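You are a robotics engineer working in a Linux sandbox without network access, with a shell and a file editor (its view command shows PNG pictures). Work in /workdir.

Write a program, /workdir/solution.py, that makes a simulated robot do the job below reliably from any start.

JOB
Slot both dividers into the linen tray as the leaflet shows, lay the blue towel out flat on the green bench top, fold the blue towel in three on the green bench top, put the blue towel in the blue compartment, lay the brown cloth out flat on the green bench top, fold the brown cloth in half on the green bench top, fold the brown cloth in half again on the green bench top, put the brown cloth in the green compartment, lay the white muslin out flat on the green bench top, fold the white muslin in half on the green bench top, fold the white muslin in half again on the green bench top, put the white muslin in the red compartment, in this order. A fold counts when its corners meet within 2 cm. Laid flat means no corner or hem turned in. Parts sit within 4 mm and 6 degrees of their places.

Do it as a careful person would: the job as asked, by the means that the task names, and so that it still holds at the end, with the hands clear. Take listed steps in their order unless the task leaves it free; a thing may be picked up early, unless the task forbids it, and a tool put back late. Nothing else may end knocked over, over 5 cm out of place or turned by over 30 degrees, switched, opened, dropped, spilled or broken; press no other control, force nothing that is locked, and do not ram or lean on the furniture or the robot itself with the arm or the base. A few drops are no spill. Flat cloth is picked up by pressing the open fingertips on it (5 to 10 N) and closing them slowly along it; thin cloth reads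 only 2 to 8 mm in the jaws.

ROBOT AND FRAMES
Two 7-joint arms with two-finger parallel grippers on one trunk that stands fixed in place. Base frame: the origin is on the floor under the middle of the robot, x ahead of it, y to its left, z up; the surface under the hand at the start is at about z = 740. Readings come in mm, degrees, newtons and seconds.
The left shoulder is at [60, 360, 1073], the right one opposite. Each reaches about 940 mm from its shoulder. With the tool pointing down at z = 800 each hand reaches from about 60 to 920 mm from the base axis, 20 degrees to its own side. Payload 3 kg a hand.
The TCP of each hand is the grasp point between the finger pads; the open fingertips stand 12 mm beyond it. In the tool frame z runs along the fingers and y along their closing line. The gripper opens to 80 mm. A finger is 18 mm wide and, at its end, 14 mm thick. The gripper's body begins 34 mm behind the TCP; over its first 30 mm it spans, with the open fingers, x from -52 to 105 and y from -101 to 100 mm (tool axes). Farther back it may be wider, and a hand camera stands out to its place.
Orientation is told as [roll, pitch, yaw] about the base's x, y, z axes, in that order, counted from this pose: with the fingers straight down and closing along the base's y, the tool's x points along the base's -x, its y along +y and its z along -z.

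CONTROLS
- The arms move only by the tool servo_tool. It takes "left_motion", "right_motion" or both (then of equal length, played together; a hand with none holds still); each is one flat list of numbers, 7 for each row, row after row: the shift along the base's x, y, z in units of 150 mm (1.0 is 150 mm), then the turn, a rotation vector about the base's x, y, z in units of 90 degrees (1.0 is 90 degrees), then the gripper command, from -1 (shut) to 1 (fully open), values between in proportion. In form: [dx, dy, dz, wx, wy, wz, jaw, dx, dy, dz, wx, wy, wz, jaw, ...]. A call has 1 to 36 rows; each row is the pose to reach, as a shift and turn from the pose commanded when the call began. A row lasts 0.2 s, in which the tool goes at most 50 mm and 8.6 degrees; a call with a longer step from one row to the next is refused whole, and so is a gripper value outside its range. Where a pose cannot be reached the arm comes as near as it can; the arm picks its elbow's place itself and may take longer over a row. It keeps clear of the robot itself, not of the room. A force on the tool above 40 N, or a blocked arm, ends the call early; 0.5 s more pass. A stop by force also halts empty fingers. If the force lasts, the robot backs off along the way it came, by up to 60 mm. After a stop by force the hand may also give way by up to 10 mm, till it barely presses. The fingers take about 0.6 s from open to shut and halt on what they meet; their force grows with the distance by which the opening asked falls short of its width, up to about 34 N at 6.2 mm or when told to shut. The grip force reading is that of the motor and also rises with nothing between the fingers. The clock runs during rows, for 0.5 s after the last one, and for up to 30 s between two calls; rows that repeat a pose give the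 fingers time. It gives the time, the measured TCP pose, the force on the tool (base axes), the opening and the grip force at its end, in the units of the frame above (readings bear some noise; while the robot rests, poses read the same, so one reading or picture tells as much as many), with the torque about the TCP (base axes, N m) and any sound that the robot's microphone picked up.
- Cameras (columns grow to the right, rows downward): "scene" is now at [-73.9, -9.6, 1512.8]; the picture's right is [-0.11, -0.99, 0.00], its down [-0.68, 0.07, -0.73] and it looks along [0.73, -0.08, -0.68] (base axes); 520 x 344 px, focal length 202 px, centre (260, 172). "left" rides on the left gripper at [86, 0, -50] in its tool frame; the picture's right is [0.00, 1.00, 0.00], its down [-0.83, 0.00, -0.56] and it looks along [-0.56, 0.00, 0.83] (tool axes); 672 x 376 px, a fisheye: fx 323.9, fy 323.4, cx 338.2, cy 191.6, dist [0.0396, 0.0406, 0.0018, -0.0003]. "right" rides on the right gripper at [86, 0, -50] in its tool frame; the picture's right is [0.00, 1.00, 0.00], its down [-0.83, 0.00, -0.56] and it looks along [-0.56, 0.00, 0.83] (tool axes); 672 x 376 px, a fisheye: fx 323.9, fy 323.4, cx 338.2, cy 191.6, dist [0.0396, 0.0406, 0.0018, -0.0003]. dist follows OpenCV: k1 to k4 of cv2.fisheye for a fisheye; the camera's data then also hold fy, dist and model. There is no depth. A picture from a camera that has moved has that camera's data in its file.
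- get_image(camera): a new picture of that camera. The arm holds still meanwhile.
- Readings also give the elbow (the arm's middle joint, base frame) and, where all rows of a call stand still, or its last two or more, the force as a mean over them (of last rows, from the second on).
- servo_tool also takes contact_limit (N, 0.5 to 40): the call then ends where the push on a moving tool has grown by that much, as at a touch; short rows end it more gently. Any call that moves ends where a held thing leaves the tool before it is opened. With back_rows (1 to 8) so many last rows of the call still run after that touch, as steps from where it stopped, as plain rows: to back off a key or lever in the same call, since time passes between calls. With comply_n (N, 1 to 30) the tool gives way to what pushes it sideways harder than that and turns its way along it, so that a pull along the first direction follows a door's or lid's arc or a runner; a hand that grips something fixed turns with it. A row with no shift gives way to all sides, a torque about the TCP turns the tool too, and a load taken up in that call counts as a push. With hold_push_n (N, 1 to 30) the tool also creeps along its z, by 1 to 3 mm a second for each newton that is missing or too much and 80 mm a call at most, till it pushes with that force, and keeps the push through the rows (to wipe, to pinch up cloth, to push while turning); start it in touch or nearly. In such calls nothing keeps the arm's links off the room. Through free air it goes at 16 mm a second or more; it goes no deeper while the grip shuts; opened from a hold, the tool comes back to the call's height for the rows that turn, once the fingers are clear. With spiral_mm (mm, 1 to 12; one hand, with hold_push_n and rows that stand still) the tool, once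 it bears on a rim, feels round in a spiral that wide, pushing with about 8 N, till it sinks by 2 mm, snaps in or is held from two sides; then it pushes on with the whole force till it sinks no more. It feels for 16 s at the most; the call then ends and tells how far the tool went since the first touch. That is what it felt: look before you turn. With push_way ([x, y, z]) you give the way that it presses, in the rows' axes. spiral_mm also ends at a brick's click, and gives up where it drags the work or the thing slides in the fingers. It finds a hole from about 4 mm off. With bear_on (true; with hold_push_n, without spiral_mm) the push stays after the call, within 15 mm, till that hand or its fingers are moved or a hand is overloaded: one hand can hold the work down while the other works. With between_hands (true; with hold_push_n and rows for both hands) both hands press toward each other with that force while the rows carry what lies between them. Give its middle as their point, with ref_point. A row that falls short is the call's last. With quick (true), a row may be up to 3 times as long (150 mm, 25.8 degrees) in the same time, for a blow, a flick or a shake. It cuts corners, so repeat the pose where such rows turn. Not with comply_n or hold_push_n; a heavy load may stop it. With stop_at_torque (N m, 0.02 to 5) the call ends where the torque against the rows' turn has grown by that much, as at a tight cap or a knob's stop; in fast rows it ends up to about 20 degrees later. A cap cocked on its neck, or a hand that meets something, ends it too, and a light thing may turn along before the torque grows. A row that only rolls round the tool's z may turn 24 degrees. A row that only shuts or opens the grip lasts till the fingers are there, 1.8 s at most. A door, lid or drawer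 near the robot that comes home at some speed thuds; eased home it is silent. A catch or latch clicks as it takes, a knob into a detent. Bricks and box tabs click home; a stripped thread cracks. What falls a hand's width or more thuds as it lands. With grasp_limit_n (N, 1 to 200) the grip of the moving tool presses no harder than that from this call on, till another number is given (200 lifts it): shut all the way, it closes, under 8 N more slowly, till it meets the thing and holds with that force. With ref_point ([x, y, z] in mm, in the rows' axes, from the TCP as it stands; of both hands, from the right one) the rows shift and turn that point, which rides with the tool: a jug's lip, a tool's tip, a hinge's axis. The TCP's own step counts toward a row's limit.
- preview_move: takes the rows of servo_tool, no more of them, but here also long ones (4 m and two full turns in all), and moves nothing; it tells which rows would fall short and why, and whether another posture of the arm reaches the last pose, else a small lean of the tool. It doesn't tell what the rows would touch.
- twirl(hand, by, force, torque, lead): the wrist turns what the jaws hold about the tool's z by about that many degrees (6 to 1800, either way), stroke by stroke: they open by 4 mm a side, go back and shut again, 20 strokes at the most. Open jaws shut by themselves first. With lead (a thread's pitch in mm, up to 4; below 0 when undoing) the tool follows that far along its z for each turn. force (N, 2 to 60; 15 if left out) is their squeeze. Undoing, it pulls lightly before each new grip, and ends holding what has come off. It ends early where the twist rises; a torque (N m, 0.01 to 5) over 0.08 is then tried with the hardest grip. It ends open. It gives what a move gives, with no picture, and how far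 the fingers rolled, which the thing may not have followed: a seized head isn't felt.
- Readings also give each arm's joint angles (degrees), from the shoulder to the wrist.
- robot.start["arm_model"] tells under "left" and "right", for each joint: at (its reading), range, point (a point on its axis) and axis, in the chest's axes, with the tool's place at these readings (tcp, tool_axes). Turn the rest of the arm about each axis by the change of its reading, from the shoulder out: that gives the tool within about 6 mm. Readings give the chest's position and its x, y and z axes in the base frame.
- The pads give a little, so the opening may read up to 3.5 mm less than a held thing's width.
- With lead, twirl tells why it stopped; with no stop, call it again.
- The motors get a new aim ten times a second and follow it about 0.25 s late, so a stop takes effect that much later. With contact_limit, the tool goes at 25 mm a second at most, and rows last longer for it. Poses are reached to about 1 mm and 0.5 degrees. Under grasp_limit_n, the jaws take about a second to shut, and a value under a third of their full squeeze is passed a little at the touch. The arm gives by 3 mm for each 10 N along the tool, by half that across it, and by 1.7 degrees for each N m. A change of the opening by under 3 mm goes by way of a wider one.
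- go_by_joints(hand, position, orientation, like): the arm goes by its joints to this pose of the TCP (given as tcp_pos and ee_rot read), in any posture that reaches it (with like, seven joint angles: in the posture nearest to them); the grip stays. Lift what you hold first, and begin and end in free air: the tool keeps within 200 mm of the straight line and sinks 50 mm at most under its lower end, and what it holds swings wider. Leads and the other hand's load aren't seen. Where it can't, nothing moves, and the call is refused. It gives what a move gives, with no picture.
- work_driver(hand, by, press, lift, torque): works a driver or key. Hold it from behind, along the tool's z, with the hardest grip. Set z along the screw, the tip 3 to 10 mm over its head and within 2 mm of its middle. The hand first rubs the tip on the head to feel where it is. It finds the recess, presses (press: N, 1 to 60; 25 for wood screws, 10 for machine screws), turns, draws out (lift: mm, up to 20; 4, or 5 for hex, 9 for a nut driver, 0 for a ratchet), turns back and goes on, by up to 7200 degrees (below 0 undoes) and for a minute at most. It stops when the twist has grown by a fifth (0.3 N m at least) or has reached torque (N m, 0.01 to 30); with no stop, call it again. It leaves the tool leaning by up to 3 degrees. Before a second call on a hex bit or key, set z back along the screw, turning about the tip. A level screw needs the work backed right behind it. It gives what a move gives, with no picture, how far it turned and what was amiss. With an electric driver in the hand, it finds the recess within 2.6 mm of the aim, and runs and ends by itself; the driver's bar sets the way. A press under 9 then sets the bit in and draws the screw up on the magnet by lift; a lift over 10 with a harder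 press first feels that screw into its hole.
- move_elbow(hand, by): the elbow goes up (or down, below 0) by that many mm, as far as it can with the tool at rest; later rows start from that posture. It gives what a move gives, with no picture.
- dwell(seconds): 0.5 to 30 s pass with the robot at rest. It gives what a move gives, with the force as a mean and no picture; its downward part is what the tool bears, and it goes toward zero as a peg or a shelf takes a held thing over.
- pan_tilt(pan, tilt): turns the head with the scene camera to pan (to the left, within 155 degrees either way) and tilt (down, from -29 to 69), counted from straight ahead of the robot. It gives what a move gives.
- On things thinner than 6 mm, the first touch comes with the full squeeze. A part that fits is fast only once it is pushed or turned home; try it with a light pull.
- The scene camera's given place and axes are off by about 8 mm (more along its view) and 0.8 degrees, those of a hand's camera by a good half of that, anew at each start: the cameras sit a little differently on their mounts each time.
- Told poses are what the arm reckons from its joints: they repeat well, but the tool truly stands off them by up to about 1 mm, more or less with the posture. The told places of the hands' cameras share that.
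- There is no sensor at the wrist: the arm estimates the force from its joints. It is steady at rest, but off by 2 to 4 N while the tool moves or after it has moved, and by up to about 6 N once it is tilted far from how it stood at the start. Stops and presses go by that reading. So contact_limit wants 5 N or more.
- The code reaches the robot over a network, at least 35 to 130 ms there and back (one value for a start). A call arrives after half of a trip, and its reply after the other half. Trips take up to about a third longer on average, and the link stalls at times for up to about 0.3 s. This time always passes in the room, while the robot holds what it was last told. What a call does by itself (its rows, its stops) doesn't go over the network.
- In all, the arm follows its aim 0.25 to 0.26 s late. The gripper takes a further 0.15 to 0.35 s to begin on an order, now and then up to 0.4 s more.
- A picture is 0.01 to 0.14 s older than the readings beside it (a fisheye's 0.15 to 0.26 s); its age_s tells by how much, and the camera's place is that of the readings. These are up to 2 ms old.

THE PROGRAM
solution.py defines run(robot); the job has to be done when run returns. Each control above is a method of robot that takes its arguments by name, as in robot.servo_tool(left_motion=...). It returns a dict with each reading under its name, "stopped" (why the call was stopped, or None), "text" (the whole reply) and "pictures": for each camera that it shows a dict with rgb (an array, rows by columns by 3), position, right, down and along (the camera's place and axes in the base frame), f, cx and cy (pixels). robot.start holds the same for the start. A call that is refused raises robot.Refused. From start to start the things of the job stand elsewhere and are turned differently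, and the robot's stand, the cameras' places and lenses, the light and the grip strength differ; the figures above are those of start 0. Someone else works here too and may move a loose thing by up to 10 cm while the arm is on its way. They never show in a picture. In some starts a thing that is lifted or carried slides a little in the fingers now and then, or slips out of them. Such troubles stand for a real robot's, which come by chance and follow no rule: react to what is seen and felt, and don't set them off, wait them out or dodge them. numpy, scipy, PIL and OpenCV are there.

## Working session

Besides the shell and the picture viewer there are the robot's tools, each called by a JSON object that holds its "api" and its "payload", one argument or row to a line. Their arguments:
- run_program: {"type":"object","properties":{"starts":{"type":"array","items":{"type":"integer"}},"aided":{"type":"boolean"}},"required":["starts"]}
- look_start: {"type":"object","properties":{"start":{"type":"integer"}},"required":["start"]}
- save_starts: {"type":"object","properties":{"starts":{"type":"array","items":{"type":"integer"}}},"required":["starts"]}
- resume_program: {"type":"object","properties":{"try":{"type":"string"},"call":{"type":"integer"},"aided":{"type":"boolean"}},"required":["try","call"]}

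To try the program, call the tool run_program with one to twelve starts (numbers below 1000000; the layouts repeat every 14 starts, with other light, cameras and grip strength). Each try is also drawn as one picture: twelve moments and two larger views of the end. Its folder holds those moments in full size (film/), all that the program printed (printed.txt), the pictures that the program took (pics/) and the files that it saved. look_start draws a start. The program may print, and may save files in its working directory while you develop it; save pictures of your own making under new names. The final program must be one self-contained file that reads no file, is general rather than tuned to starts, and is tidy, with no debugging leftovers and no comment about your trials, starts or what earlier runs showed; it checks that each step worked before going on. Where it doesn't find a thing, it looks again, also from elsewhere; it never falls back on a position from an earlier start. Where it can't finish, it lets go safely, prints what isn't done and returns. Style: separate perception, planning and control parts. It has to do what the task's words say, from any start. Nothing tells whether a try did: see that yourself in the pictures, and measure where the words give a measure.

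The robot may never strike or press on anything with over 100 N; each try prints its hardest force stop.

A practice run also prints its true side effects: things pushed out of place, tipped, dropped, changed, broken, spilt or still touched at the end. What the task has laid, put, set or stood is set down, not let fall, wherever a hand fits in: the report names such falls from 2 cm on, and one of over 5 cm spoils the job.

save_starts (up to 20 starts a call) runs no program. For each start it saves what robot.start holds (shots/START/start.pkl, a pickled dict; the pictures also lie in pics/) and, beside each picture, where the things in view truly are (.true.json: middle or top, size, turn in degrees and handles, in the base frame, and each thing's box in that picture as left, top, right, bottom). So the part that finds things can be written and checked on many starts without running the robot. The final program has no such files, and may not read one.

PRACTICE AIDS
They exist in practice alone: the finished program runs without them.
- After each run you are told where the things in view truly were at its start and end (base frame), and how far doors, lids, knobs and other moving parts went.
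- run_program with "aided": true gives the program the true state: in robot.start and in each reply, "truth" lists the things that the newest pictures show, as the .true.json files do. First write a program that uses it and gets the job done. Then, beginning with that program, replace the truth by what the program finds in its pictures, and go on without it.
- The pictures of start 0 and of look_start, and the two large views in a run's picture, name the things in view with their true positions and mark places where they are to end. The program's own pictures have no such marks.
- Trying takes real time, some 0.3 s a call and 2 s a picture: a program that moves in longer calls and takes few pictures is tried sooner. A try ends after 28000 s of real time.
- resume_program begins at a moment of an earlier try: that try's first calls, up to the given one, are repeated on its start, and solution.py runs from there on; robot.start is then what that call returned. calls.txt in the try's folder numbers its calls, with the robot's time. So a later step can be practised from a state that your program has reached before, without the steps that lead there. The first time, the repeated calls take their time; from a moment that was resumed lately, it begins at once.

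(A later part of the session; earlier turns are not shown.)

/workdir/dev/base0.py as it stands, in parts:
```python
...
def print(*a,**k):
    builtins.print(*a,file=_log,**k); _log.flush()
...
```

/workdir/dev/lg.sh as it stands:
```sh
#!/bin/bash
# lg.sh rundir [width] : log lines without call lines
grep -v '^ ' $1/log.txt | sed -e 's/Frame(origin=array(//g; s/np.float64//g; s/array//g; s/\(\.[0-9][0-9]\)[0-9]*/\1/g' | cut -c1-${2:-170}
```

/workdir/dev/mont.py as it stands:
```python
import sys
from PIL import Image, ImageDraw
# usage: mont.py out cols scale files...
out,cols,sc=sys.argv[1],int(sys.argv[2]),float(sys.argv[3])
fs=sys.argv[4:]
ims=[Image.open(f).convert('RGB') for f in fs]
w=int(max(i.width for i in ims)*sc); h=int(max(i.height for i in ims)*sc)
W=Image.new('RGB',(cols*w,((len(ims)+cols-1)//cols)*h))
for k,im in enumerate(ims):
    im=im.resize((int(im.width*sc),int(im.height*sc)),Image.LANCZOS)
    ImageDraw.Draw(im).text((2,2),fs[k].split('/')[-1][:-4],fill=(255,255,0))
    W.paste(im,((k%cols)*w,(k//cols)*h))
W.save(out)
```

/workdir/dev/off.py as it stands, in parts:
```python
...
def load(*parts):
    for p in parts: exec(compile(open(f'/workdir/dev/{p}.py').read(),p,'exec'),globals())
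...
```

```bash
cd /workdir; for k in 4 5 6 7 8 9 10 11; do echo "== $k"; dev/lg.sh runs/015_start$k 175 | grep -v 'survey\|rough\|\] tray\|^$\|hang\|Trace\|LAYOUT\|END' ; done | sed 's/w *[0-9]*\]/]/; s/, 741\]/]/g; s/would fall short//; s/another posture.*//'
```

```text
== 4
[ 16    15s ] LOOK blue area 0.26 box [ 685.5 -196.6] 40 [231.5 203. ] ([[745, -74], [649, -130], [614, -191, 782], [779, -253]], 0.27, 790.0)
[ 21    28s ] pinch {'right': (4.3, ([ 658.8, -201.7,  758.1]), 0, 0)}
[ 27    39s ] LOOK brown area 0.35 box [809.6  66.2] 89 [228.7 172.5] ([[867, 102], [813, 166, 772], [714, 77], [894, -38, 742]], 0.35, 791.0)
[ 27    39s ] tips [([894, -31], 3), ([723, 77], 2)] 5
[ 28    39s ] preview left hand : row 4, 5 (row 4: the arm is stretched; short by 71.0 mm and 251.0 degrees; 
[ 29    39s ] preview left hand : row 4 (row 4: the arm would meet the other arm; short by 99.0 mm and 0.0 degrees; 
[ 32    41s ] LOOK brown area 0.35 box [809.6  66. ] 89 [228.3 172.5] ([[867, 102], [813, 166, 772], [714, 77], [894, -38, 742]], 0.35, 791.0)
[ 32    41s ] tips [([894, -30], 3), ([724, 78], 2)] 5
[ 33    41s ] preview left hand : row 4, 5 (row 4: the arm would meet the other arm; short by 70.0 mm and 250.0 degrees; 
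[ 34    41s ] preview left hand : row 3 (row 3: the arm would meet the other arm; short by 54.0 mm and 0.0 degrees; 
[ 37    42s ] LOOK brown area 0.35 box [809.5  65.9] 89 [228.1 172.6] ([[867, 102], [813, 166, 772], [714, 77], [894, -38, 742]], 0.35, 791.0)
[ 37    42s ] tips [([893, -33], 3), ([723, 77], 2)] 5
[ 38    42s ] preview left hand : row 4, 5 (row 4: the arm would meet the other arm; short by 72.0 mm and 264.0 degrees; 
[ 39    42s ] preview left hand : row 4 (row 4: the arm would meet the other arm; short by 90.0 mm and 0.0 degrees; 
[ 42    44s ] LOOK brown area 0.35 box [809.5  65.9] 89 [228.3 172.6] ([[867, 102], [813, 166, 772], [714, 77], [894, -38, 742]], 0.35, 791.0)
[ 42    44s ] tips [([894, -31], 3), ([723, 77], 2)] 5
[ 43    44s ] preview left hand : row 4, 5 (row 4: the arm would meet the other arm; short by 72.0 mm and 256.0 degrees; 
[ 44    44s ] preview left hand : row 4 (row 4: the arm would meet the other arm; short by 99.0 mm and 0.0 degrees; 
[ 47    45s ] LOOK brown area 0.35 box [809.5  66.2] 89 [228.7 172.6] ([[867, 102], [813, 166, 772], [714, 77], [894, -38, 742]], 0.35, 791.0)
[ 47    45s ] tips [([894, -31], 3), ([723, 76], 2)] 5
[ 48    45s ] preview left hand : row 4, 5 (row 4: the arm would meet the other arm; short by 70.0 mm and 250.0 degrees; 
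[ 49    45s ] preview left hand : row 4 (row 4: the arm would meet the other arm; short by 90.0 mm and 0.0 degrees; 
[ 52    47s ] LOOK brown area 0.35 box [809.5  66.3] 89 [228.9 172.6] ([[867, 102], [813, 166, 772], [714, 77], [894, -38, 742]], 0.35, 791.0)
[ 52    47s ] tips [([894, -31], 3), ([723, 76], 2)] 6
[ 53    47s ] preview left hand : row 4 (row 4: the arm would meet the other arm; short by 110.0 mm and 0.0 degrees; 
[ 54    47s ] preview left hand : row 4, 5 (row 4: the arm is stretched; short by 71.0 mm and 253.0 degrees; 
[ 55    47s ] preview left hand : row 4 (row 4: the arm would meet the other arm; short by 95.0 mm and 0.0 degrees; 
[ 58    48s ] LOOK brown area 0.35 box [809.5  66.2] 89 [228.9 172.6] ([[867, 102], [813, 166, 772], [714, 77], [894, -38, 742]], 0.35, 791.0)
== 5
[ 16    16s ] LOOK blue area 0.25 box [ 697.3 -183.5] 84 [229.2 200. ] ([[783, -79], [674, -122], [659, -182, 783], [770, -229]], 0.26, 792.0)
[ 20    24s ] pinch {'right': (6.4, ([ 700.1, -193.1,  760.4]), 0, 0)}
[ 26    35s ] LOOK brown area 0.35 box [753.   49.9] -79 [217.  205.2] ([[838, 99], [757, 159, 766], [649, 34], [869, -18, 742]], 0.36, 793.0)
[ 26    35s ] tips [([869, -14], 3), ([839, 104], 0), ([653, 35], 2)] 6
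[ 27    35s ] preview right hand : row 4, 5 (row 4: the arm would meet the other arm; short by 89.0 mm and 279.0 degrees; 
[ 28    35s ] preview left hand : row 4 (row 4: the arm would meet the other arm; short by 61.0 mm and 0.0 degrees; 
[ 29    35s ] ACT pair (None, 2) 0.33
[ 33    46s ] pinch {'left': (2.3, ([755.3, 138.3, 755.4]), -130, 0), 'right': (2.3, ([678.4,  26.7, 753.7]), 25, 0)}
[ 35    53s ] taut 124 -> 215 [2.3, 2.3] side -1.0
[ 42    67s ] LOOK brown area 0.70 box [638.3 -82.2] 22 [259.1 251.5] ([[678, 70, 745], [546, 19], [556, -241, 748], [799, -153, 742]], 0.71, 771.0)
[ 42    67s ] tips [([561, -234], 2), ([798, -149], 3), ([680, 69], 0), ([551, 18], 1)] 5
[ 43    67s ] ACT pair (0, 3) 1.0
[ 47    74s ] pinch {'left': (2.3, ([686.7,  46.4, 753.9]), -22, 0), 'right': (2.1, ([ 777.6, -141.6,  753.4]), 108, 0)}
[ 49    79s ] taut 197 -> 212 [2.5, 2.1] side 1.0
[ 56    88s ] LOOK brown area 1.02 box [790.4 -98.4] -2 [331.2 272.6] ([[871, 12, 751], [637, 40], [625, -229, 743], [882, -225, 749]], 0.91, 773.0)
[ 56    88s ] tips [([625, -223], 2), ([641, 41], 1)] 7
[ 57    88s ] ACT pair (1, 2) 1.0
[ 61    98s ] pinch {'left': (2.1, ([658.8,  23.4, 753.6]), -97, 0), 'right': (8.5, ([ 644. , -209.9,  753.5]), 90, 0)}
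[ 63   103s ] taut 222 -> 247 [2.1, 8.5] side -1.0
[ 70   113s ] LOOK brown area 0.94 box [ 685.8 -117.7] 87 [276.9 271.4] ([[815, 0, 759], [563, 24], [556, -250, 746], [800, -245, 744]], 0.93, 759.0)
[ 78   124s ] LOOK brown area 0.96 box [ 737.9 -121.3] -4 [277.7 274.8] ([[868, -3, 759], [614, 23], [596, -251], [834, -249]], 0.95, 759.0)
[ 86   134s ] LOOK brown area 0.97 box [740.8 -85.4] 87 [278.4 275.2] ([[870, 33, 759], [617, 59], [600, -216], [852, -224, 753]], 0.97, 759.0)
[ 86   134s ] tips [([602, -209], 2), ([881, 31], 0), ([622, 58], 1)] 4
[ 87   134s ] ACT pair (1, 2) 1.0
[ 92   148s ] pinch {'left': (2.3, ([637.6,  40.1, 753.7]), -103, 0), 'right': (2.1, ([ 619.3, -197.9,  753.4]), 97, 0)}
[ 94   152s ] taut 227 -> 248 [2.3, 2.1] side -1.0
[101   162s ] LOOK brown area 0.91 box [ 681.  -102.9] -87 [278. 261.] ([[790, 26, 759], [548, 25], [566, -246, 742], [800, -231, 752]], 0.91, 763.0)
[109   174s ] LOOK brown area 0.97 box [ 725.5 -100.6] 2 [278.5 275.8] ([[843, 30, 758], [593, 27], [595, -244], [851, -227, 753]], 0.97, 759.0)
[117   185s ] LOOK brown area 0.97 box [ 727.9 -138.1] -88 [280.2 272.2] ([[845, -7, 758], [597, -8], [599, -281], [855, -265, 752]], 0.96, 758.0)
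[117   185s ] FLAT after 4
[117   185s ] edge [36.1  0. ] -2
[125   196s ] LOOK brown area 0.97 box [ 696. -142.] 0 [277.4 277.3] ([[818, -15, 758], [570, -9], [563, -282], [820, -272, 752]], 0.97, 758.0)
[125   196s ] edge [1.6 0. ] 0
<run_path>.Setback: the left hand fell short
== 6
[ 16    16s ] LOOK blue area 0.25 box [ 672.9 -242.8] 45 [229.8 193.9] ([[748, -128], [649, -179], [621, -246, 788], [773, -281]], 0.25, 797.0)
[ 22    30s ] pinch {'right': (5.4, ([ 652.1, -245. ,  757.1]), 0, 0)}
[ 28    41s ] LOOK brown area 0.34 box [728.2  -8.2] -82 [205.9 179.1] ([[795, 43], [662, 82, 762], [634, 1], [830, -86]], 0.36, 790.0)
[ 28    41s ] tips [([828, -83], 3), ([670, 84], 1), ([639, 1], 2)] 5
[ 29    41s ] preview left hand : row 3 (row 3: the arm would meet the other arm; short by 76.0 mm and 20.0 degrees; 
[ 30    41s ] preview left hand : row 4, 5 (row 4: the arm would meet the other arm; short by 55.0 mm and 230.0 degrees; 
[ 31    41s ] ACT pair (None, 3) 0.31
[ 35    52s ] pinch {'left': (2.4, ([784. ,  63.9, 754.7]), -126, 0), 'right': (2.1, ([806.1, -75.1, 754.6]), 97, 10)}
[ 37    58s ] taut 129 -> 186 [2.4, 2.1] side 1.0
[ 44    68s ] LOOK brown area 0.80 box [ 772.6 -159.8] -89 [345.5 272. ] ([[883, 9], [648, -21, 742], [638, -237], [858, -207, 748]], 0.71, 773.0)
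[ 44    68s ] tips [([643, -235], 2), ([881, 10], 0), ([651, -20], 1)] 6
[ 45    68s ] ACT pair (1, 2) 1.0
[ 50    80s ] pinch {'left': (2.1, ([670.4, -33.7, 753.4]), -91, 0), 'right': (2.1, ([ 659.6, -217.5,  753.5]), 97, 0)}
[ 52    85s ] taut 172 -> 237 [2.1, 2.1] side -1.0
[ 59    95s ] LOOK brown area 0.93 box [ 678.9 -107.9] 89 [275.5 269.7] ([[813, 28], [552, 18], [542, -239], [807, -235]], 0.93, 755.0)
[ 67   106s ] LOOK brown area 1.06 box [ 751. -152.] -90 [361.3 315.3] ([[864, 29], [598, 21], [592, -238], [855, -238]], 0.95, 751.0)
[ 75   116s ] LOOK brown area 1.07 box [ 753. -133.] -90 [399.3 311.3] ([[865, 65], [598, 54], [597, -206], [857, -205]], 0.96, 752.0)
[ 75   116s ] tips [([600, -205], 2), ([865, 62], 0), ([603, 56], 1)] 6
[ 76   116s ] ACT pair (1, 2) 1.0
[ 81   129s ] pinch {'left': (2.1, ([625. ,  43.9, 753.5]), -79, 0), 'right': (1.8, ([ 618.8, -191.4,  753.7]), 91, 0)}
[ 83   133s ] taut 223 -> 239 [2.1, 1.8] side -1.0
[ 90   143s ] LOOK brown area 0.94 box [ 680. -107.] -90 [275.3 269.3] ([[812, 30], [550, 19], [545, -239], [808, -236]], 0.93, 754.0)
[ 98   154s ] LOOK brown area 1.07 box [ 749. -151.] 90 [363.3 315.3] ([[862, 32], [594, 21], [593, -238], [857, -237]], 0.96, 750.0)
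[106   164s ] LOOK brown area 1.07 box [ 753.6 -130.8] -90 [402.  309.6] ([[862, 69], [594, 53], [599, -206], [858, -202]], 0.95, 752.0)
[106   164s ] tips [([603, -205], 2), ([863, 65], 0), ([600, 56], 1)] 6
[107   164s ] ACT pair (1, 2) 1.0
[112   177s ] pinch {'left': (1.8, ([622. ,  43.2, 753.8]), -75, 0), 'right': (2.1, ([ 621.5, -192.8,  753.3]), 91, 0)}
[114   181s ] taut 224 -> 239 [1.8, 2.1] side -1.0
[121   192s ] LOOK brown area 0.92 box [ 683.1 -108.4] -89 [274.7 267.1] ([[812, 29], [544, 21], [566, -242, 743], [810, -238]], 0.91, 765.0)
[129   203s ] LOOK brown area 1.07 box [ 752. -150.] -90 [365.3 313.3] ([[864, 31], [596, 24], [593, -240], [859, -238]], 0.96, 750.0)
[137   213s ] LOOK brown area 1.07 box [ 754. -131.] -90 [403.3 309.3] ([[863, 69], [596, 56], [599, -208], [861, -203]], 0.96, 750.0)
[137   213s ] tips [([604, -207], 2), ([859, 68], 0), ([603, 59], 1)] 6
[138   213s ] ACT pair (1, 2) 1.0
[142   221s ] pinch {'left': (2.1, ([622.4,  43. , 753.5]), -86, 0), 'right': (1.8, ([ 622.6, -193.2,  753.2]), 94, 0)}
[144   225s ] taut 224 -> 237 [2.1, 1.8] side -1.0
[151   235s ] LOOK brown area 0.94 box [ 680. -107.] -90 [275.3 269.3] ([[812, 29], [550, 18], [544, -241], [808, -239]], 0.93, 754.0)
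[159   246s ] LOOK brown area 1.07 box [ 751. -151.] 90 [363.3 315.3] ([[865, 30], [596, 22, 743], [593, -239], [859, -240]], 0.96, 751.0)
[167   256s ] LOOK brown area 1.07 box [ 755.2 -130.7] 90 [399.3 311.3] ([[865, 68], [598, 55, 742], [599, -207], [861, -204]], 0.96, 751.0)
[167   256s ] tips [([602, -205], 2), ([864, 66], 0), ([602, 55], 1)] 6
[168   256s ] ACT pair (1, 2) 1.0
[172   264s ] pinch {'left': (1.8, ([624.8,  41.2, 753.5]), -76, 0), 'right': (1.8, ([ 621.6, -192.9,  753.1]), 90, 0)}
[174   268s ] taut 222 -> 237 [1.8, 2.1] side -1.0
[181   278s ] LOOK brown area 0.95 box [ 679.2 -102.1] -89 [275.9 274.3] ([[812, 35], [549, 28], [544, -236], [810, -233]], 0.95, 753.0)
[189   289s ] LOOK brown area 1.07 box [ 752. -149.] -90 [367.3 317.3] ([[863, 38], [595, 29, 742], [595, -233], [860, -233]], 0.97, 749.0)
[197   300s ] LOOK brown area 1.08 box [ 754.6 -128.7] -90 [406.1 311.5] ([[864, 74], [596, 62], [600, -202], [861, -199]], 0.96, 750.0)
[197   300s ] edge [43.3  0. ] -1
[205   310s ] LOOK brown area 0.97 box [695.5 -70. ] 89 [277.1 276.3] ([[832, 64], [567, 65], [554, -201], [823, -204]], 0.98, 750.0)
[205   310s ] edge [1.8 0. ] 1
<run_path>.Setback: stopped in row 11 (left hand): the arm was blocked (arm near the other arm); the commanded pose is now the measured one
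== 7
[ 16    16s ] LOOK blue area 0.27 box [ 674.9 -192.8] -78 [230.3 207.6] ([[747, -75], [673, -130], [632, -197, 789], [798, -273]], 0.28, 797.0)
[ 20    24s ] pinch {'right': (4.8, ([ 674.2, -205.6,  759.2]), 0, 0)}
[ 26    35s ] LOOK brown area 0.37 box [792.3  41.2] 89 [218.3 196.7] ([[875, 88], [774, 151, 767], [690, 49], [888, -59, 742]], 0.38, 789.0)
[ 26    35s ] tips [([887, -52], 3), ([695, 48], 2)] 4
[ 27    35s ] preview left hand : row 4, 5 (row 4: the arm is stretched; short by 69.0 mm and 246.0 degrees; 
[ 30    37s ] LOOK brown area 0.37 box [792.1  42.1] 89 [220.1 197.2] ([[875, 88], [774, 151, 767], [690, 49], [888, -59, 742]], 0.38, 789.0)
[ 30    37s ] tips [([888, -53], 3), ([879, 96], 0), ([695, 49], 2)] 5
[ 31    37s ] preview left hand : row 4, 5 (row 4: the arm is stretched; short by 67.0 mm and 237.0 degrees; 
[ 34    39s ] LOOK brown area 0.37 box [792.1  41.8] 89 [219.8 197.1] ([[875, 88], [774, 151, 767], [690, 49], [888, -59, 742]], 0.38, 789.0)
[ 34    39s ] tips [([888, -53], 3), ([695, 49], 2)] 4
[ 35    39s ] preview right hand : row 4 (row 4: the arm would meet the other arm; short by 74.0 mm and 240.0 degrees; 
[ 36    39s ] preview left hand : row 4, 5 (row 4: the arm is stretched; short by 68.0 mm and 242.0 degrees; 
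[ 39    40s ] LOOK brown area 0.37 box [792.   42.1] 89 [220.1 197.2] ([[875, 88], [774, 151, 767], [690, 49], [888, -59, 742]], 0.38, 789.0)
[ 39    40s ] tips [([888, -53], 3), ([878, 96], 0), ([695, 47], 2)] 5
[ 40    40s ] preview left hand : row 4, 5 (row 4: the arm is stretched; short by 69.0 mm and 246.0 degrees; 
[ 43    42s ] LOOK brown area 0.37 box [792.4  41.8] 89 [219.9 197.8] ([[875, 88], [774, 151, 767], [690, 49], [888, -59, 742]], 0.38, 789.0)
[ 43    42s ] tips [([889, -53], 3), ([696, 48], 2)] 4
[ 44    42s ] preview left hand : row 4, 5 (row 4: the arm is stretched; short by 69.0 mm and 242.0 degrees; 
[ 47    44s ] LOOK brown area 0.37 box [792.   42.1] 89 [220.2 197.4] ([[875, 88], [774, 151, 767], [690, 49], [888, -59, 742]], 0.38, 789.0)
[ 47    44s ] tips [([888, -53], 3), ([879, 96], 0), ([694, 48], 2)] 5
[ 48    44s ] preview right hand : row 4, 5 (row 4: the arm would meet the other arm; short by 74.0 mm and 240.0 degrees; 
[ 49    44s ] preview left hand : row 4 (row 4: the arm would meet the other arm; short by 67.0 mm and 242.0 degrees; 
[ 52    46s ] LOOK brown area 0.37 box [792.1  42. ] 89 [220.1 197.1] ([[875, 88], [774, 151, 767], [690, 49], [888, -59, 742]], 0.38, 789.0)
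== 8
[ 16    16s ] LOOK blue area 0.28 box [ 675.4 -193.9] -78 [232.6 205.9] ([[747, -75], [673, -130], [632, -197, 789], [798, -273]], 0.28, 797.0)
[ 20    24s ] pinch {'right': (5.1, ([ 675.2, -206.5,  756.7]), 0, 0)}
[ 26    35s ] LOOK brown area 0.33 box [776.6  57.7] 63 [209.8 172.8] ([[840, 96], [747, 164, 768], [677, 61, 745], [831, -22]], 0.34, 793.0)
[ 26    35s ] tips [([848, 102], 0), ([682, 62], 2)] 5
[ 27    35s ] preview left hand : row 4, 5 (row 4: the arm is stretched; short by 61.0 mm and 238.0 degrees; 
[ 28    35s ] ACT pair (None, None) 0.05
[ 32    45s ] pinch {'left': (2.4, ([753.9, 145. , 753.5]), -45, 0), 'right': (2.1, ([795.4, -35.2, 754.5]), 36, 5)}
[ 34    51s ] taut 173 -> 260 [2.4, 2.1] side 1.0
[ 41    60s ] LOOK brown area 0.47 box [ 846.  -129.9] -70 [323.8 192.9] ([[729, -50, 742], [856, 29, 783], [751, -165], [883, -227]], 0.37, 784.0)
[ 41    60s ] tips [([755, -164], 2), ([733, -53], 0)] 9
[ 42    60s ] preview right hand : row 4 (row 4: the arm is stretched; short by 68.0 mm and 259.0 degrees; 
[ 43    60s ] ACT pair (0, None) 0.3
[ 48    76s ] pinch {'left': (2.1, ([759.2, -58.1, 754.5]), -57, 8), 'right': (3.5, ([ 858.4, -201.9,  757. ]), 137, 13)}
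[ 50    82s ] taut 163 -> 229 [2.1, 3.5] side -1.0
[ 57    92s ] LOOK brown area 0.30 box [ 631. -113.] -90 [255.3 151.3] ([[553, 18, 754], [702, -80, 762], [612, -154, 742], [586, -221]], 0.32, 783.0)
[ 57    92s ] tips [([559, 13], 0)] 4
[ 58    92s ] preview right hand : row 4, 5 (row 4: joint 7 at its end (1 is at the shoulder); short by 3.0 mm and 11.0 degrees; 
[ 59    92s ] ACT pair (0, None) 0.38
[ 63   100s ] pinch {'left': (2.4, ([581.2,  -3.5, 753.3]), -81, 0), 'right': (3.4, ([ 585.9, -218.6,  752.8]), 98, 0)}
[ 65   104s ] taut 203 -> 226 [2.4, 3.4] side -1.0
[ 72   116s ] LOOK brown area 0.28 box [ 613.1 -115.1] -89 [257.6 136.9] ([[542, 17], [676, -81, 762], [620, -155, 742], [579, -215]], 0.29, 787.0)
[ 72   116s ] tips [] 3
[ 73   116s ] ACT pair (None, None) 0.15
[ 79   136s ] pinch {'left': (4.0, ([660. , -64.1, 755.4]), -108, 0), 'right': (3.4, ([ 573.6, -220.1,  757.9]), 27, 0)}
[ 81   141s ] taut 166 -> 204 [4.0, 3.0] side 1.0
[ 88   150s ] LOOK brown area 0.29 box [ 868.7 -142.6] -65 [294.2 134.6] ([[782, -38], [795, -26, 763], [893, -139, 756], [875, -180, 749]], 0.22, 779.0)
[ 88   150s ] tips [([793, -45], 0)] 6
[ 91   152s ] LOOK brown area 0.29 box [ 868.4 -143.1] -65 [293.2 134.8] ([[782, -38], [795, -26, 763], [893, -139, 756], [875, -180, 749]], 0.22, 779.0)
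[ 91   152s ] tips [] 6
[ 94   153s ] LOOK brown area 0.29 box [ 868.4 -143.1] -65 [293.3 134.9] ([[782, -38], [795, -26, 763], [893, -139, 756], [875, -180, 749]], 0.22, 779.0)
== 9
[ 16    16s ] LOOK blue area 0.29 box [710.9 -87.2] -90 [239.  211.2] ([[799, 28, 749], [699, -31], [679, -116, 788], [784, -156]], 0.29, 795.0)
[ 21    29s ] pinch {'right': (4.8, ([705.5, -99.2, 759.8]), 0, 0)}
[ 27    40s ] LOOK brown area 0.30 box [771.6 167.3] -89 [205.5 156.3] ([[854, 245, 745], [758, 256, 773], [723, 196], [852, 79]], 0.31, 792.0)
[ 27    40s ] tips [([851, 81], 3), ([847, 240], 0)] 4
[ 28    40s ] preview left hand : row 4, 5 (row 4: the arm would meet the other arm; short by 13.0 mm and 48.0 degrees; 
[ 29    40s ] ACT pair (None, None) -0.02
[ 34    54s ] pinch {'left': (2.9, ([741.6, 241.5, 754.2]), -103, 0), 'right': (2.7, ([713.9, 155.4, 757. ]), 81, 20)}
[ 35    58s ] SETBACK the left hand fell short
[ 39    62s ] LOOK brown area 0.34 box [721.7 163.7] 83 [255. 139.] ([[799, 280, 747], [679, 269, 767], [645, 148], [721, 31]], 0.35, 778.0)
[ 39    62s ] tips [([714, 37], 3), ([800, 280], 0), ([649, 147], 2)] 5
[ 40    62s ] ACT pair (0, 3) 1.0
[ 45    75s ] pinch {'left': (2.1, ([780.5, 262.1, 753.7]), -96, 0), 'right': (2.3, ([719.6,  56.7, 757.2]), 7, 0)}
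[ 47    82s ] taut 202 -> 237 [2.1, 2.3] side 1.0
[ 54    91s ] LOOK brown area 0.79 box [812.7 -63.3] -69 [306.2 255.3] ([[876, 118, 748], [644, 16], [787, -216, 744], [892, -152, 751]], 0.72, 795.0)
[ 54    91s ] tips [([787, -212], 2), ([877, 119], 0), ([647, 13], 1)] 5
[ 55    91s ] ACT pair (1, 2) 1.0
[ 60   106s ] pinch {'left': (2.1, ([671. ,   7.3, 754. ]), -63, 0), 'right': (10.3, ([ 792.3, -188.3,  753.9]), 127, 0)}
[ 62   110s ] taut 218 -> 247 [2.1, 9.9] side -1.0
[ 69   121s ] LOOK brown area 0.91 box [680.6 -20.9] 87 [277.5 265.8] ([[771, 111], [563, 120, 742], [544, -151], [804, -156]], 0.9, 757.0)
[ 79   135s ] LOOK brown area 0.92 box [727. -19.] 90 [275.3 271.3] ([[818, 107], [607, 118, 742], [591, -153], [854, -157]], 0.91, 754.0)
[ 87   146s ] LOOK brown area 0.92 box [726.9  14.3] 87 [278.5 265.2] ([[818, 142], [609, 155, 742], [589, -116], [847, -126]], 0.91, 754.0)
[ 87   146s ] tips [([592, -115], 2), ([847, -121], 3), ([613, 155], 1)] 4
[ 88   146s ] ACT pair (1, 2) 1.0
[ 93   160s ] pinch {'left': (2.1, ([630.1, 137.8, 753.7]), -99, 0), 'right': (1.9, ([611.9, -99.5, 754.5]), 88, 0)}
[ 95   164s ] taut 226 -> 259 [2.1, 1.9] side -1.0
[102   175s ] LOOK brown area 0.89 box [680.6  -9.3] -85 [278.7 262.3] ([[797, 138, 742], [565, 109], [564, -159], [812, -135]], 0.89, 768.0)
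[112   189s ] LOOK brown area 0.96 box [728.   -9.3] -85 [284.7 277.4] ([[850, 143, 742], [586, 112], [606, -154], [862, -132]], 0.96, 753.0)
[112   189s ] FLAT after 4
[112   189s ] edge [83.1  0. ] -5
[120   200s ] LOOK brown area 0.86 box [663. -17.] -90 [275.3 243.3] ([[782, 118, 742], [519, 112, 733], [521, -156, 727], [771, -156]], 0.93, 751.0)
[120   200s ] edge [34.5  0. ] 0
[128   210s ] LOOK brown area 0.74 box [646. -18.] -90 [273.3 209.3] ([[749, 118, 742], [525, 113, 699], [529, -155, 696], [737, -156]], 0.83, 749.0)
[128   210s ] edge [34.5  0. ] 0
[136   220s ] LOOK brown area 0.61 box [628.  -16.9] -90 [275.2 173.3] ([[712, 119, 742], [528, 112, 662], [530, -156, 663], [702, -155]], 0.68, 749.0)
[146   234s ] down ([[698, 124], [645, 112, 743], [649, -154, 755], [689, -149, 740]], 0.34, 772.0)
[151   240s ] FOLD1 brown area 0.38 box [672. -14.] -89 [282.7 105.5] ([[698, 124, 742], [645, 113, 743], [648, -156, 753], [689, -149, 740]], 0.37, 759.0)
[159   254s ] FOLD1 brown area 0.37 box [698.9 -13.4] -5 [286.9 105.3] ([[559, 28, 742], [564, -26, 743], [832, -50, 754], [830, -9]], 0.38, 759.0)
[159   254s ] edge [49.  0.] 5
[167   264s ] FOLD1 brown area 0.34 box [667.6  -1.3] -1 [254.3 107.1] ([[508, 27, 737], [516, -26], [788, -31, 755], [783, 10]], 0.39, 759.0)
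[167   264s ] edge [33.6  0. ] 1
[175   274s ] FOLD1 brown area 0.29 box [650.   1.] 0 [217.3 107.2] ([[521, 28, 690], [512, -25, 701], [754, -25, 755], [748, 15]], 0.35, 759.0)
[175   274s ] edge [34.4  0. ] 0
[183   285s ] FOLD1 brown area 0.24 box [632.   1.] 0 [181.3 107.3] ([[529, 27, 656], [511, -24, 665], [718, -26, 755], [713, 15]], 0.29, 759.0)
[192   298s ] down ([[630, 23, 755], [658, -19, 757], [692, -28], [687, 15, 740]], 0.14, 780.0)
[197   304s ] FOLD2 brown area 0.17 box [684.   0.] 0 [125.3 109.3] ([[632, 23, 756], [668, -21, 755], [693, -28], [688, 15, 740]], 0.18, 773.0)
[197   304s ] edge [114.4   0. ] 0
[205   316s ] FOLD3 brown area 0.12 box [586.   1.] 90 [111.3  89.3] ([[515, 23, 754], [547, -16, 751], [576, -29, 742], [573, 13, 740]], 0.18, 763.0)
[205   316s ] edge [34.4  0. ] 0
[213   326s ] FOLD3 brown area 0.10 box [ 894.6 -111.5] 74 [174.9  45.8] ([[591, 40, 1], [518, -4, 1], [686, -42, 1], [679, 65, 2]], 0.27, 34.0)
[213   326s ] edge [365.8   0. ] 16
[213   326s ] slide out of reach
[216   328s ] FOLD3 brown area 0.09 box [ 893.8 -111.8] 74 [173.7  45.2] ([[591, 40, 1], [518, -4, 1], [686, -42, 1], [679, 65, 2]], 0.27, 34.0)
[224   340s ] lifted ([[591, 40, 1], [518, -4, 1], [686, -42, 1], [679, 65, 2]], 0.27, 34.0)
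[227   346s ] in ([[591, 40, 1], [518, -4, 1], [686, -42, 1], [679, 65, 2]], 0.27, 34.0)
[231   351s ] STOWED ([[591, 40, 1], [518, -4, 1], [686, -42, 1], [679, 65, 2]], 0.27, 34.0) [ 847.  -383.4]
== 10
[ 16    16s ] LOOK blue area 0.25 box [ 629.8 -166.6] 82 [239.4 173.3] ([[707, -63, 742], [617, -109], [588, -194, 785], [688, -234]], 0.26, 799.0)
[ 20    26s ] pinch {'right': (6.1, ([ 624.2, -182.6,  760.7]), 0, 0)}
[ 26    38s ] LOOK brown area 0.33 box [718.8  60.4] -79 [199.5 178.6] ([[802, 107], [715, 141, 772], [626, 65], [825, -15, 742]], 0.34, 797.0)
[ 26    38s ] tips [([822, -11], 3), ([799, 113], 0), ([629, 65], 2)] 7
[ 27    38s ] ACT pair (0, 3) 0.93
[ 32    54s ] pinch {'left': (1.6, ([782.4, 115.6, 755.2]), -119, 0), 'right': (2.0, ([801.4,  -2.8, 755.6]), 78, 18)}
[ 33    57s ] SETBACK the left hand fell short
[ 37    63s ] LOOK brown area 0.47 box [750.7  36.9] 73 [264.3 164.6] ([[699, 143], [743, 101, 743], [635, -59], [706, -37]], 0.47, 774.0)
[ 37    63s ] tips [([704, 147], 0), ([637, -55], 2)] 5
[ 38    63s ] ACT pair (0, None) 0.36
[ 43    75s ] pinch {'left': (1.8, ([723. , 134.5, 754.4]), -92, 0), 'right': (2.5, ([774.2, -86.8, 753.8]), 161, 0)}
[ 45    81s ] taut 215 -> 248 [1.8, 2.5] side -1.0
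[ 52    90s ] LOOK brown area 0.49 box [ 602.4 -142.6] 68 [245.6 216.1] ([[530, -1], [724, -64], [637, -275, 743], [522, -221, 740]], 0.52, 779.0)
[ 52    90s ] tips [([635, -272], 2)] 3
[ 53    90s ] ACT pair (None, 2) 0.37
[ 57    98s ] pinch {'left': (9.2, ([722.6, -79.2, 754.4]), -112, 8), 'right': (2.2, ([ 626.7, -249. ,  755.5]), 65, 0)}
[ 59   103s ] taut 183 -> 243 [9.2, 2.2] side 1.0
[ 66   112s ] LOOK brown area 0.87 box [766.2 -96.2] 84 [281.7 254.9] ([[659, 52], [859, 14], [872, -248], [626, -211]], 0.85, 762.0)
[ 74   123s ] LOOK brown area 0.90 box [721.1 -91.7] 81 [274.1 272.2] ([[610, 59], [815, 18], [834, -245, 744], [577, -207]], 0.89, 759.0)
[ 82   134s ] LOOK brown area 0.90 box [ 717.2 -126.7] 82 [282.7 263.6] ([[608, 25], [804, -17], [828, -281, 743], [571, -240]], 0.89, 759.0)
[ 82   134s ] tips [([573, -237], 3), ([830, -273], 2), ([610, 24], 0)] 4
[ 83   134s ] preview right hand : row 4, 5 (row 4: the arm would meet the other arm; short by 18.0 mm and 75.0 degrees; 
[ 84   134s ] ACT pair (0, 3) 1.0
[ 88   142s ] pinch {'left': (2.2, ([625.8,   7.7, 753.5]), -102, 0), 'right': (9.9, ([ 594.6, -227.6,  753.6]), 81, 0)}
[ 90   146s ] taut 225 -> 249 [2.2, 9.9] side -1.0
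[ 97   156s ] LOOK brown area 0.95 box [ 676.6 -107.7] 89 [277.7 270.3] ([[552, 22, 748], [806, 21, 747], [802, -246, 745], [541, -241]], 0.95, 752.0)
[105   167s ] LOOK brown area 0.97 box [ 729. -109.] 0 [275.3 275.3] ([[602, 21, 750], [857, 22, 743], [855, -248, 744], [592, -242]], 0.96, 751.0)
[105   167s ] FLAT after 4
[105   167s ] edge [37.  0.] 0
[113   177s ] LOOK brown area 0.98 box [ 695.1 -108.3] -1 [276.4 275.6] ([[568, 22, 750], [827, 21, 747], [821, -247, 745], [560, -243]], 0.96, 750.0)
[113   177s ] edge [2.5 0. ] 1
[114   183s ] REFUSED servo_tool row 1 steps farther than a row can; nothing moved
Refused: row 1 steps farther than a row can; nothing moved
== 11
[ 16    15s ] LOOK blue area 0.34 box [ 707.3 -185.3] 83 [251.1 244.3] ([[817, -67], [725, -119], [573, -269], [795, -251, 742]], 0.34, 794.0)
[ 20    24s ] pinch {'right': (3.5, ([ 706.4, -204.2,  760.7]), 0, 0)}
[ 26    34s ] LOOK brown area 0.38 box [758.6  46.5] -83 [224.9 190.3] ([[844, 109], [736, 132, 775], [661, 43, 746], [866, -31, 742]], 0.39, 792.0)
[ 26    34s ] tips [([862, -27], 3), ([843, 121], 0), ([665, 45], 2)] 5
[ 27    34s ] ACT pair (None, 2) 0.32
[ 31    45s ] pinch {'left': (2.7, ([806.7, 143.3, 754.8]), -138, 0), 'right': (5.9, ([687.8,  25.7, 753.4]), -5, 0)}
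[ 33    54s ] taut 155 -> 334 [2.7, 2.3] side -1.0
[ 40    63s ] LOOK brown area 0.38 box [ 633.6 -120.8] 84 [357.7 158.1] ([[575, 62, 743], [609, -97], [557, -298, 743], [717, -110, 743]], 0.4, 768.0)
[ 40    63s ] tips [([558, -292], 2), ([714, -109], 3), ([576, 62], 0)] 3
[ 41    63s ] ACT pair (3, 2) 1.0
[ 45    71s ] pinch {'left': (2.3, ([ 692.7, -109.3,  754. ]), -131, 0), 'right': (2.3, ([ 561. , -267.1,  753.8]), 38, 0)}
[ 47    76s ] taut 194 -> 226 [2.3, 2.3] side 1.0
[ 54    85s ] LOOK brown area 0.95 box [ 793.8 -107.3] -3 [341.5 269.3] ([[631, 27, 752], [642, -229, 763], [886, -244], [880, 8]], 0.85, 764.0)
[ 54    85s ] tips [([641, -227], 1), ([873, 13], 3), ([637, 33], 0)] 6
[ 55    85s ] ACT pair (0, 1) 1.0
[ 59    93s ] pinch {'left': (2.0, ([653.4,  14.2, 753.7]), -99, 0), 'right': (2.0, ([ 657.3, -213.6,  753.4]), 97, 0)}
[ 61    97s ] taut 216 -> 235 [2.0, 2.0] side -1.0
[ 68   107s ] LOOK brown area 0.94 box [ 680.8 -113.6] 89 [277.2 271.6] ([[554, 16, 750], [548, -246, 746], [812, -255, 745], [805, 11, 749]], 0.93, 753.0)
[ 76   117s ] LOOK brown area 1.05 box [ 778. -112.] 0 [365.3 281.3] ([[599, 19, 747], [599, -245, 747], [863, -256, 746], [860, 5, 747]], 0.94, 753.0)
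[ 84   127s ] LOOK brown area 1.06 box [780.7 -93.5] -3 [374.1 298.8] ([[601, 52, 747], [601, -212, 747], [864, -221, 746], [861, 43, 751]], 0.94, 753.0)
[ 84   127s ] tips [([602, -209], 1), ([866, -211], 2), ([863, 45], 3), ([604, 56], 0)] 7
[ 85   127s ] ACT pair (0, 1) 1.0
[ 90   140s ] pinch {'left': (2.3, ([622.4,  43.1, 753.8]), -91, 0), 'right': (2.3, ([ 620.7, -196.9,  753.3]), 93, 0)}
[ 92   144s ] taut 228 -> 244 [2.3, 2.0] side -1.0
[ 99   154s ] LOOK brown area 0.94 box [ 678.7 -117. ] 85 [278.  268.8] ([[556, 17, 745], [547, -243], [801, -263, 745], [808, 4, 750]], 0.92, 756.0)
[107   164s ] LOOK brown area 0.97 box [ 729.7 -120.1] -5 [287.7 275.7] ([[599, 19, 745], [587, -243], [850, -269, 745], [859, 0, 749]], 0.96, 751.0)
[115   175s ] LOOK brown area 1.07 box [784.6 -95.5] -5 [382.6 292.9] ([[604, 53, 745], [597, -211], [857, -231, 745], [864, 38, 750]], 0.94, 751.0)
[115   175s ] tips [([598, -205], 1), ([859, -223], 2), ([866, 37], 3), ([608, 56], 0)] 7
[116   175s ] ACT pair (0, 1) 1.0
[121   188s ] pinch {'left': (2.3, ([624.5,  42.7, 754.1]), -96, 0), 'right': (2.3, ([ 616.2, -194.1,  753.2]), 93, 0)}
[123   191s ] taut 225 -> 242 [2.3, 2.3] side -1.0
[130   201s ] LOOK brown area 0.94 box [ 682.3 -114.1] 88 [278.9 269.1] ([[558, 19, 746], [560, -244], [810, -256, 745], [808, 12, 750]], 0.93, 760.0)
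[138   212s ] LOOK brown area 1.07 box [ 781. -117.] -2 [376.9 277.7] ([[600, 20, 747], [599, -243], [861, -259, 745], [862, 9, 748]], 0.96, 754.0)
[146   222s ] LOOK brown area 1.07 box [784.2 -95.2] -2 [371.6 307.2] ([[605, 54, 747], [608, -211], [868, -220, 745], [865, 47, 751]], 0.94, 755.0)
[146   222s ] tips [([609, -204], 1), ([869, -212], 2), ([867, 49], 3), ([608, 57], 0)] 7
[147   222s ] ACT pair (0, 1) 1.0
[152   244s ] pinch {'left': (2.3, ([625.4,  43.8, 753.7]), -96, 0), 'right': (2.3, ([ 627.3, -191.9,  753.8]), 100, 0)}
[154   248s ] taut 224 -> 247 [2.3, 2.3] side -1.0
[161   258s ] LOOK brown area 0.93 box [ 675.8 -118.2] 87 [278.4 264.6] ([[555, 17, 745], [552, -241], [798, -265, 745], [806, 4, 750]], 0.93, 764.0)
[169   269s ] LOOK brown area 0.97 box [ 730.4 -120.4] -5 [287.6 276.3] ([[600, 18, 748], [589, -239], [848, -269, 745], [859, 2, 748]], 0.95, 756.0)
[177   279s ] LOOK brown area 1.07 box [784.  -95.4] -4 [380.1 293.9] ([[605, 52, 748], [599, -208], [856, -231, 745], [863, 39, 749]], 0.94, 758.0)
[177   279s ] edge [40.7  0. ] 4
[185   289s ] LOOK brown area 0.96 box [694. -76.] -90 [277.3 273.3] ([[562, 53, 749], [571, -207], [828, -218, 745], [824, 50, 750]], 0.95, 757.0)
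[185   289s ] edge [3.6 0. ] 0
[186   294s ] REFUSED servo_tool row 1 steps farther than a row can; nothing moved
Refused: row 1 steps farther than a row can; nothing moved
```

```bash
cd /workdir; for k in 2 5 6 10; do echo "== $k"; grep '^   \.' runs/015_start$k/log.txt | tail -3 | cut -c1-260; done; echo; grep -B1 -A1 'fell short' runs/015_start{1,9,10}/log.txt | grep -v File | cut -c1-250 | head -20; python3 dev/mont.py v/m.png 3 1.0 runs/015_start2/film/*11* runs/015_start5/film/*11* runs/015_start10/film/*11* ; ls runs/015_start2/film
```

```text
== 2
   . 128  221.7 2  r[ 579.  -101.   811.7][0. 0. 0.] F[ 2. -1.  1.] w76.0 g0 
   . 129  224.2 9 {'quick': True} l[ 670.8   67.5 1148.3][ 0. 16. -0.] F[-0.  0.  2.] w80.0 g0 r[ 725.3 -260.1 1147.9][-0. 16. -0.] F[ 3. -2. -1.] w80.0 g0 
   . 132  228.5 11 {'quick': True} l[603.2  -2.1 950.4][0. 5. 0.] F[-1.  1. -1.] w54.0 g0 r[ 803.8 -102.4  954.3][ -7.   6. 127.] F[ 2. -1.  0.] w54.0 g0 STOP stopped in row 10 (left hand): the arm was blocked (arm near the other arm); the commanded pose is no
== 5
   . 123  195.9 9 {'quick': True} l[ 670.3   68.2 1148.6][ 0. 16.  0.] F[1. 1. 0.] w80.0 g0 r[ 723.5 -262.  1148.7][ 0. 16.  0.] F[0. 0. 2.] w80.0 g0 
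   . 126  201.6 11 {'quick': True} l[ 583.3 -124.3  892.8][ 0.  2. -0.] F[-1.  0.  1.] w54.1 g0 r[ 805.1 -155.5  905.3][  1.  -2. 158.] F[-0. -0.  1.] w54.1 g0 
   . 127  202.6 4 {'quick': True} l[ 574.9 -141.7  870.3][ 0.  0. -0.] F[2. 1. 1.] w54.1 g0 r[ 805.2 -156.5  904. ][  1.  -2. 158.] F[ 0. -0.  1.] w54.1 g0 
== 6
   . 202  307.5 2  r[ 583.5 -129.6  810.2][ 0. -0. -0.] F[ 2.  2. -2.] w75.9 g0 
   . 203  310.1 9 {'quick': True} l[ 670.6   67.1 1148.1][-0. 16.  0.] F[-1. -1. -1.] w79.8 g0 r[ 724.2 -261.4 1149. ][ 0. 16.  0.] F[-0.  3. -0.] w80.1 g0 
   . 206  314.2 11 {'quick': True} l[601.3 -30.7 943.2][ 0.  5. -1.] F[-0.  0. -0.] w54.0 g0 r[ 791.  -122.7  943.3][ -0.   1. 131.] F[-0.  2. -0.] w54.0 g0 STOP stopped in row 11 (left hand): the arm was blocked (arm near the other arm); the commanded pose is
== 10
   . 110  174.2 2  r[ 582.2 -109.5  810.7][ 0. -0.  0.] F[ 1.  1. -1.] w76.0 g0 
   . 111  176.9 9 {'quick': True} l[ 670.    67.6 1148.4][-0. 16.  0.] F[-1.  1. -1.] w79.9 g0 r[ 723.8 -260.8 1148.4][ 0. 16.  0.] F[-0. -1.  2.] w79.9 g0 
   . 114  183.0 14 {'quick': True} l[583.9  20.9 910.1][ 0.  2. -0.] F[-1.  3.  2.] w43.9 g0 r[802.2 -51.3 930. ][ -8.  10. 140.] F[-1.  0. -0.] w43.9 g0 

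runs/015_start1/log.txt-   . 163  333.8 16  l[ 573.4   21.  1164.9][  0.   0. -17.] F[-1. -1. -0.] w2.6 g45 r[ 811.5  -47.2 1164.5][-11.  15. 164.] F[-1.  0. -0.] w2.3 g41 
runs/015_start1/log.txt:[163   334s w 1168] SETBACK the left hand fell short
runs/015_start1/log.txt-   . 164  335.4 2  l[ 573.1   21.4 1168.1][  0.   0. -16.] F[-2. -0. -1.] w40.6 g0 r[ 811.6  -47.3 1167.4][-11.  15. 164.] F[ 1.  1. -0.] w40.3 g0 
--
runs/015_start1/log.txt-   . 177  355.7 16  l[ 573.5   18.5 1164.7][  0.   0. -16.] F[-1. -1.  1.] w3.9 g45 r[ 811.4  -47.6 1163.4][-12.  15. 164.] F[-2.  1. -1.] w3.6 g45 
runs/015_start1/log.txt:[177   356s w 1304] SETBACK the left hand fell short
runs/015_start1/log.txt-   . 178  357.3 2  l[ 573.1   18.6 1167.9][  0.   0. -16.] F[-2. -1.  0.] w39.8 g0 r[ 812.3  -48.1 1167.1][-12.  15. 164.] F[-0.  0. -1.] w39.8 g0 
--
runs/015_start9/log.txt-   .  35   57.5 14  l[729.  222.9 883. ][  -1.   -0. -102.] F[-1. -0. -1.] w2.7 g31 r[697.8 121.1 899.4][ 0.  0. 83.] F[ 2.  3. -0.] w2.7 g31 
runs/015_start9/log.txt:[ 35    58s w  367] SETBACK the left hand fell short
runs/015_start9/log.txt-   .  36   58.7 2  l[728.5 224.7 885.5][  -1.   -0. -101.] F[-1.  1.  0.] w39.9 g0 r[698.1 120.3 902.5][ 0.  0. 83.] F[-0.  1. -1.] w39.7 g0 
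--
runs/015_start10/log.txt-   .  33   57.3 14  l[763.3  99.7 887.7][  -0.    0. -115.] F[-1.  1.  0.] w1.6 g44 r[768.  -27.7 899.6][ 0.  0. 81.] F[-1.  1.  1.] w2.0 g43 
runs/015_start10/log.txt:[ 33    57s w  306] SETBACK the left hand fell short
runs/015_start10/log.txt-   .  34   58.8 2  l[763.1  99.7 889.9][  -0.    0. -115.] F[-2.  1.  2.] w39.6 g0 r[768.  -27.6 901.9][ 0.  0. 81.] F[0. 0. 2.] w40.0 g0 
00_0s.png
01_21s.png
02_35s.png
03_65s.png
04_86s.png
05_100s.png
06_120s.png
07_135s.png
08_166s.png
09_186s.png
10_200s.png
11_229s.png
```

```bash
cd /workdir; python3 - <<'E'
import pickle,glob,json,numpy as np
f=sorted(glob.glob('shots/*/start.pkl'))[0]
s=pickle.load(open(f,'rb'))
print(s.keys())
print(json.dumps(s['arm_model'],default=lambda x:np.array(x).tolist())[:2600])
E
grep -n 'sunk\|entered' -B2 runs/015_start1/log.txt | cut -c1-200 | head -24
```

```text
dict_keys(['stopped', 'text', 't', 'left_tcp_pos', 'left_ee_rot', 'left_ft_force', 'left_wrist_torque', 'left_grip_width', 'left_finger_force', 'left_joint angles', 'left_elbow', 'right_tcp_pos', 'right_ee_rot', 'right_ft_force', 'right_wrist_torque', 'right_grip_width', 'right_finger_force', 'right_joint angles', 'right_elbow', 'chest position', 'chest axes', 'head pan, tilt', 'pictures', 'arm_model'])
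{"left": {"at": [21.26, -2.95, 6.7, 133.77, 0.48, 49.1, 27.67], "range": [[-164.0, 164.0], [-99.0, 99.0], [-164.0, 164.0], [6.0, 174.0], [-164.0, 164.0], [-33.0, 179.0], [-209.0, 119.0]], "point": [[60.0, 360.0, 0.0], [60.0, 360.0, 0.0], [44.9, 365.9, 315.6], [117.6, 327.2, 319.8], [422.4, 166.8, 131.0], [422.4, 166.8, 131.0], [500.5, 125.9, 24.1]], "axis": [[0.0, 0.0, -1.0], [0.3626, 0.9319, 0.0], [0.0479, -0.0186, -0.9987], [0.4687, 0.8834, 0.006], [-0.6701, 0.3511, 0.654], [0.4639, 0.8859, -0.0003], [-0.0007, 0.0007, 1.0]], "slides": [false, false, false, false, false, false, false], "tcp": [500.5, 125.9, -75.9], "tool_axes": [[-1.0, -0.0006, -0.0007], [-0.0006, 1.0, -0.0007], [0.0007, -0.0007, -1.0]]}, "right": {"at": [3.78, -3.19, 1.54, 133.68, 0.13, 49.54, 5.27], "range": [[-164.0, 164.0], [-99.0, 99.0], [-164.0, 164.0], [6.0, 174.0], [-164.0, 164.0], [-33.0, 179.0], [-209.0, 119.0]], "point": [[60.0, -360.0, 0.0], [60.0, -360.0, 0.0], [42.4, -361.2, 315.5], [124.5, -353.5, 320.1], [468.6, -321.7, 133.5], [468.6, -321.7, 133.5], [556.2, -313.7, 26.5]], "axis": [[0.0, 0.0, 1.0], [-0.066, 0.9978, 0.0], [-0.0555, -0.0037, 0.9985], [-0.0927, 0.9957, -0.0015], [0.7574, 0.0696, -0.6493], [-0.0913, 0.9958, 0.0002], [-0.0005, 0.0001, -1.0]], "slides": [false, false, false, false, false, false, false], "tcp": [556.1, -313.7, -73.5], "tool_axes": [[-1.0, 0.0005, 0.0005], [0.0005, 1.0, 0.0001], [-0.0005, 0.0001, -1.0]]}}
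18-   .  24   32.4 9  r[ 724.3 -473.3  835.5][  0.  -3. 180.] F[ 0.  0. -1.] w9.6 g45 
19-   .  25   36.1 15 {'contact_limit': 14} r[ 730.7 -473.5  814.3][ -0.  -0. 180.] F[-2. -1. -1.] w9.6 g45 
20:[ 25    36s w  108] entered [ 0.7 -0.2  0.3]
21-   .  26   37.8 4 {'contact_limit': 8} r[ 730.3 -473.8  798.6][ -0.  -0. 180.] F[-0. -1.  2.] w9.6 g45 STOP stopped in row 3 (right hand): the force on the tool changed by as much as was asked; the
22:[ 26    38s w  113] sunk [ 2.7 -0.5 19.6]
--
42-   .  44   83.6 9  r[ 733.5 -474.5  836.1][  0.  -3. 179.] F[-2.  1. -1.] w9.6 g45 
43-   .  45   87.2 15 {'contact_limit': 14} r[ 740.4 -474.5  814.1][  0.  -0. 180.] F[-1.  1. -0.] w9.6 g45 
44:[ 45    87s w  253] entered [0.8 0.  0.1]
45-   .  46   88.9 4 {'contact_limit': 8} r[ 740.1 -475.4  798.7][  0.  -1. 180.] F[-1.  1.  0.] w9.6 g45 STOP stopped in row 3 (right hand): the force on the tool changed by as much as was asked; the
46:[ 46    89s w  257] sunk [ 2.9 -0.9 19.7]
--
82-   .  79  159.7 9  r[ 743.8 -474.6  835.9][  0.  -4. 179.] F[-1.  0. -2.] w9.6 g45 
83-   .  80  163.4 15 {'contact_limit': 14} r[ 748.6 -474.6  813.6][ -0.   0. 179.] F[-0. -1. -0.] w9.6 g44 
84:[ 80   163s w  439] entered [-0.5  0.1 -0.4]
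85-   .  81  165.1 4 {'contact_limit': 8} r[ 749.9 -475.1  799. ][ -0.  -0. 179.] F[-0. -0.  1.] w9.6 g44 STOP stopped in row 3 (right hand): the force on the tool changed by as much as was asked; the
86:[ 81   165s w  442] sunk [ 3.2 -0.5 20. ]
--
106-   .  99  210.6 9  r[ 753.8 -476.4  835.8][  0.  -3. 178.] F[-0.  0. -2.] w9.6 g45 
107-   . 100  214.3 15 {'contact_limit': 14} r[ 759.7 -475.7  813.8][ -0.  -0. 178.] F[-1.  1. -1.] w9.6 g45 
108:[100   214s w  564] entered [ 0.2  0.2 -0.2]
109-   . 101  216.7 4 {'contact_limit': 8} r[ 759.3 -475.5  779.6][ -0.  -0. 178.] F[-1. -1.  1.] w9.6 g45 STOP stopped in row 4 (right hand): the force on the tool changed by as much as was asked; th
110:[101   217s w  570] sunk [2.2 0.3 0.6]
--
```

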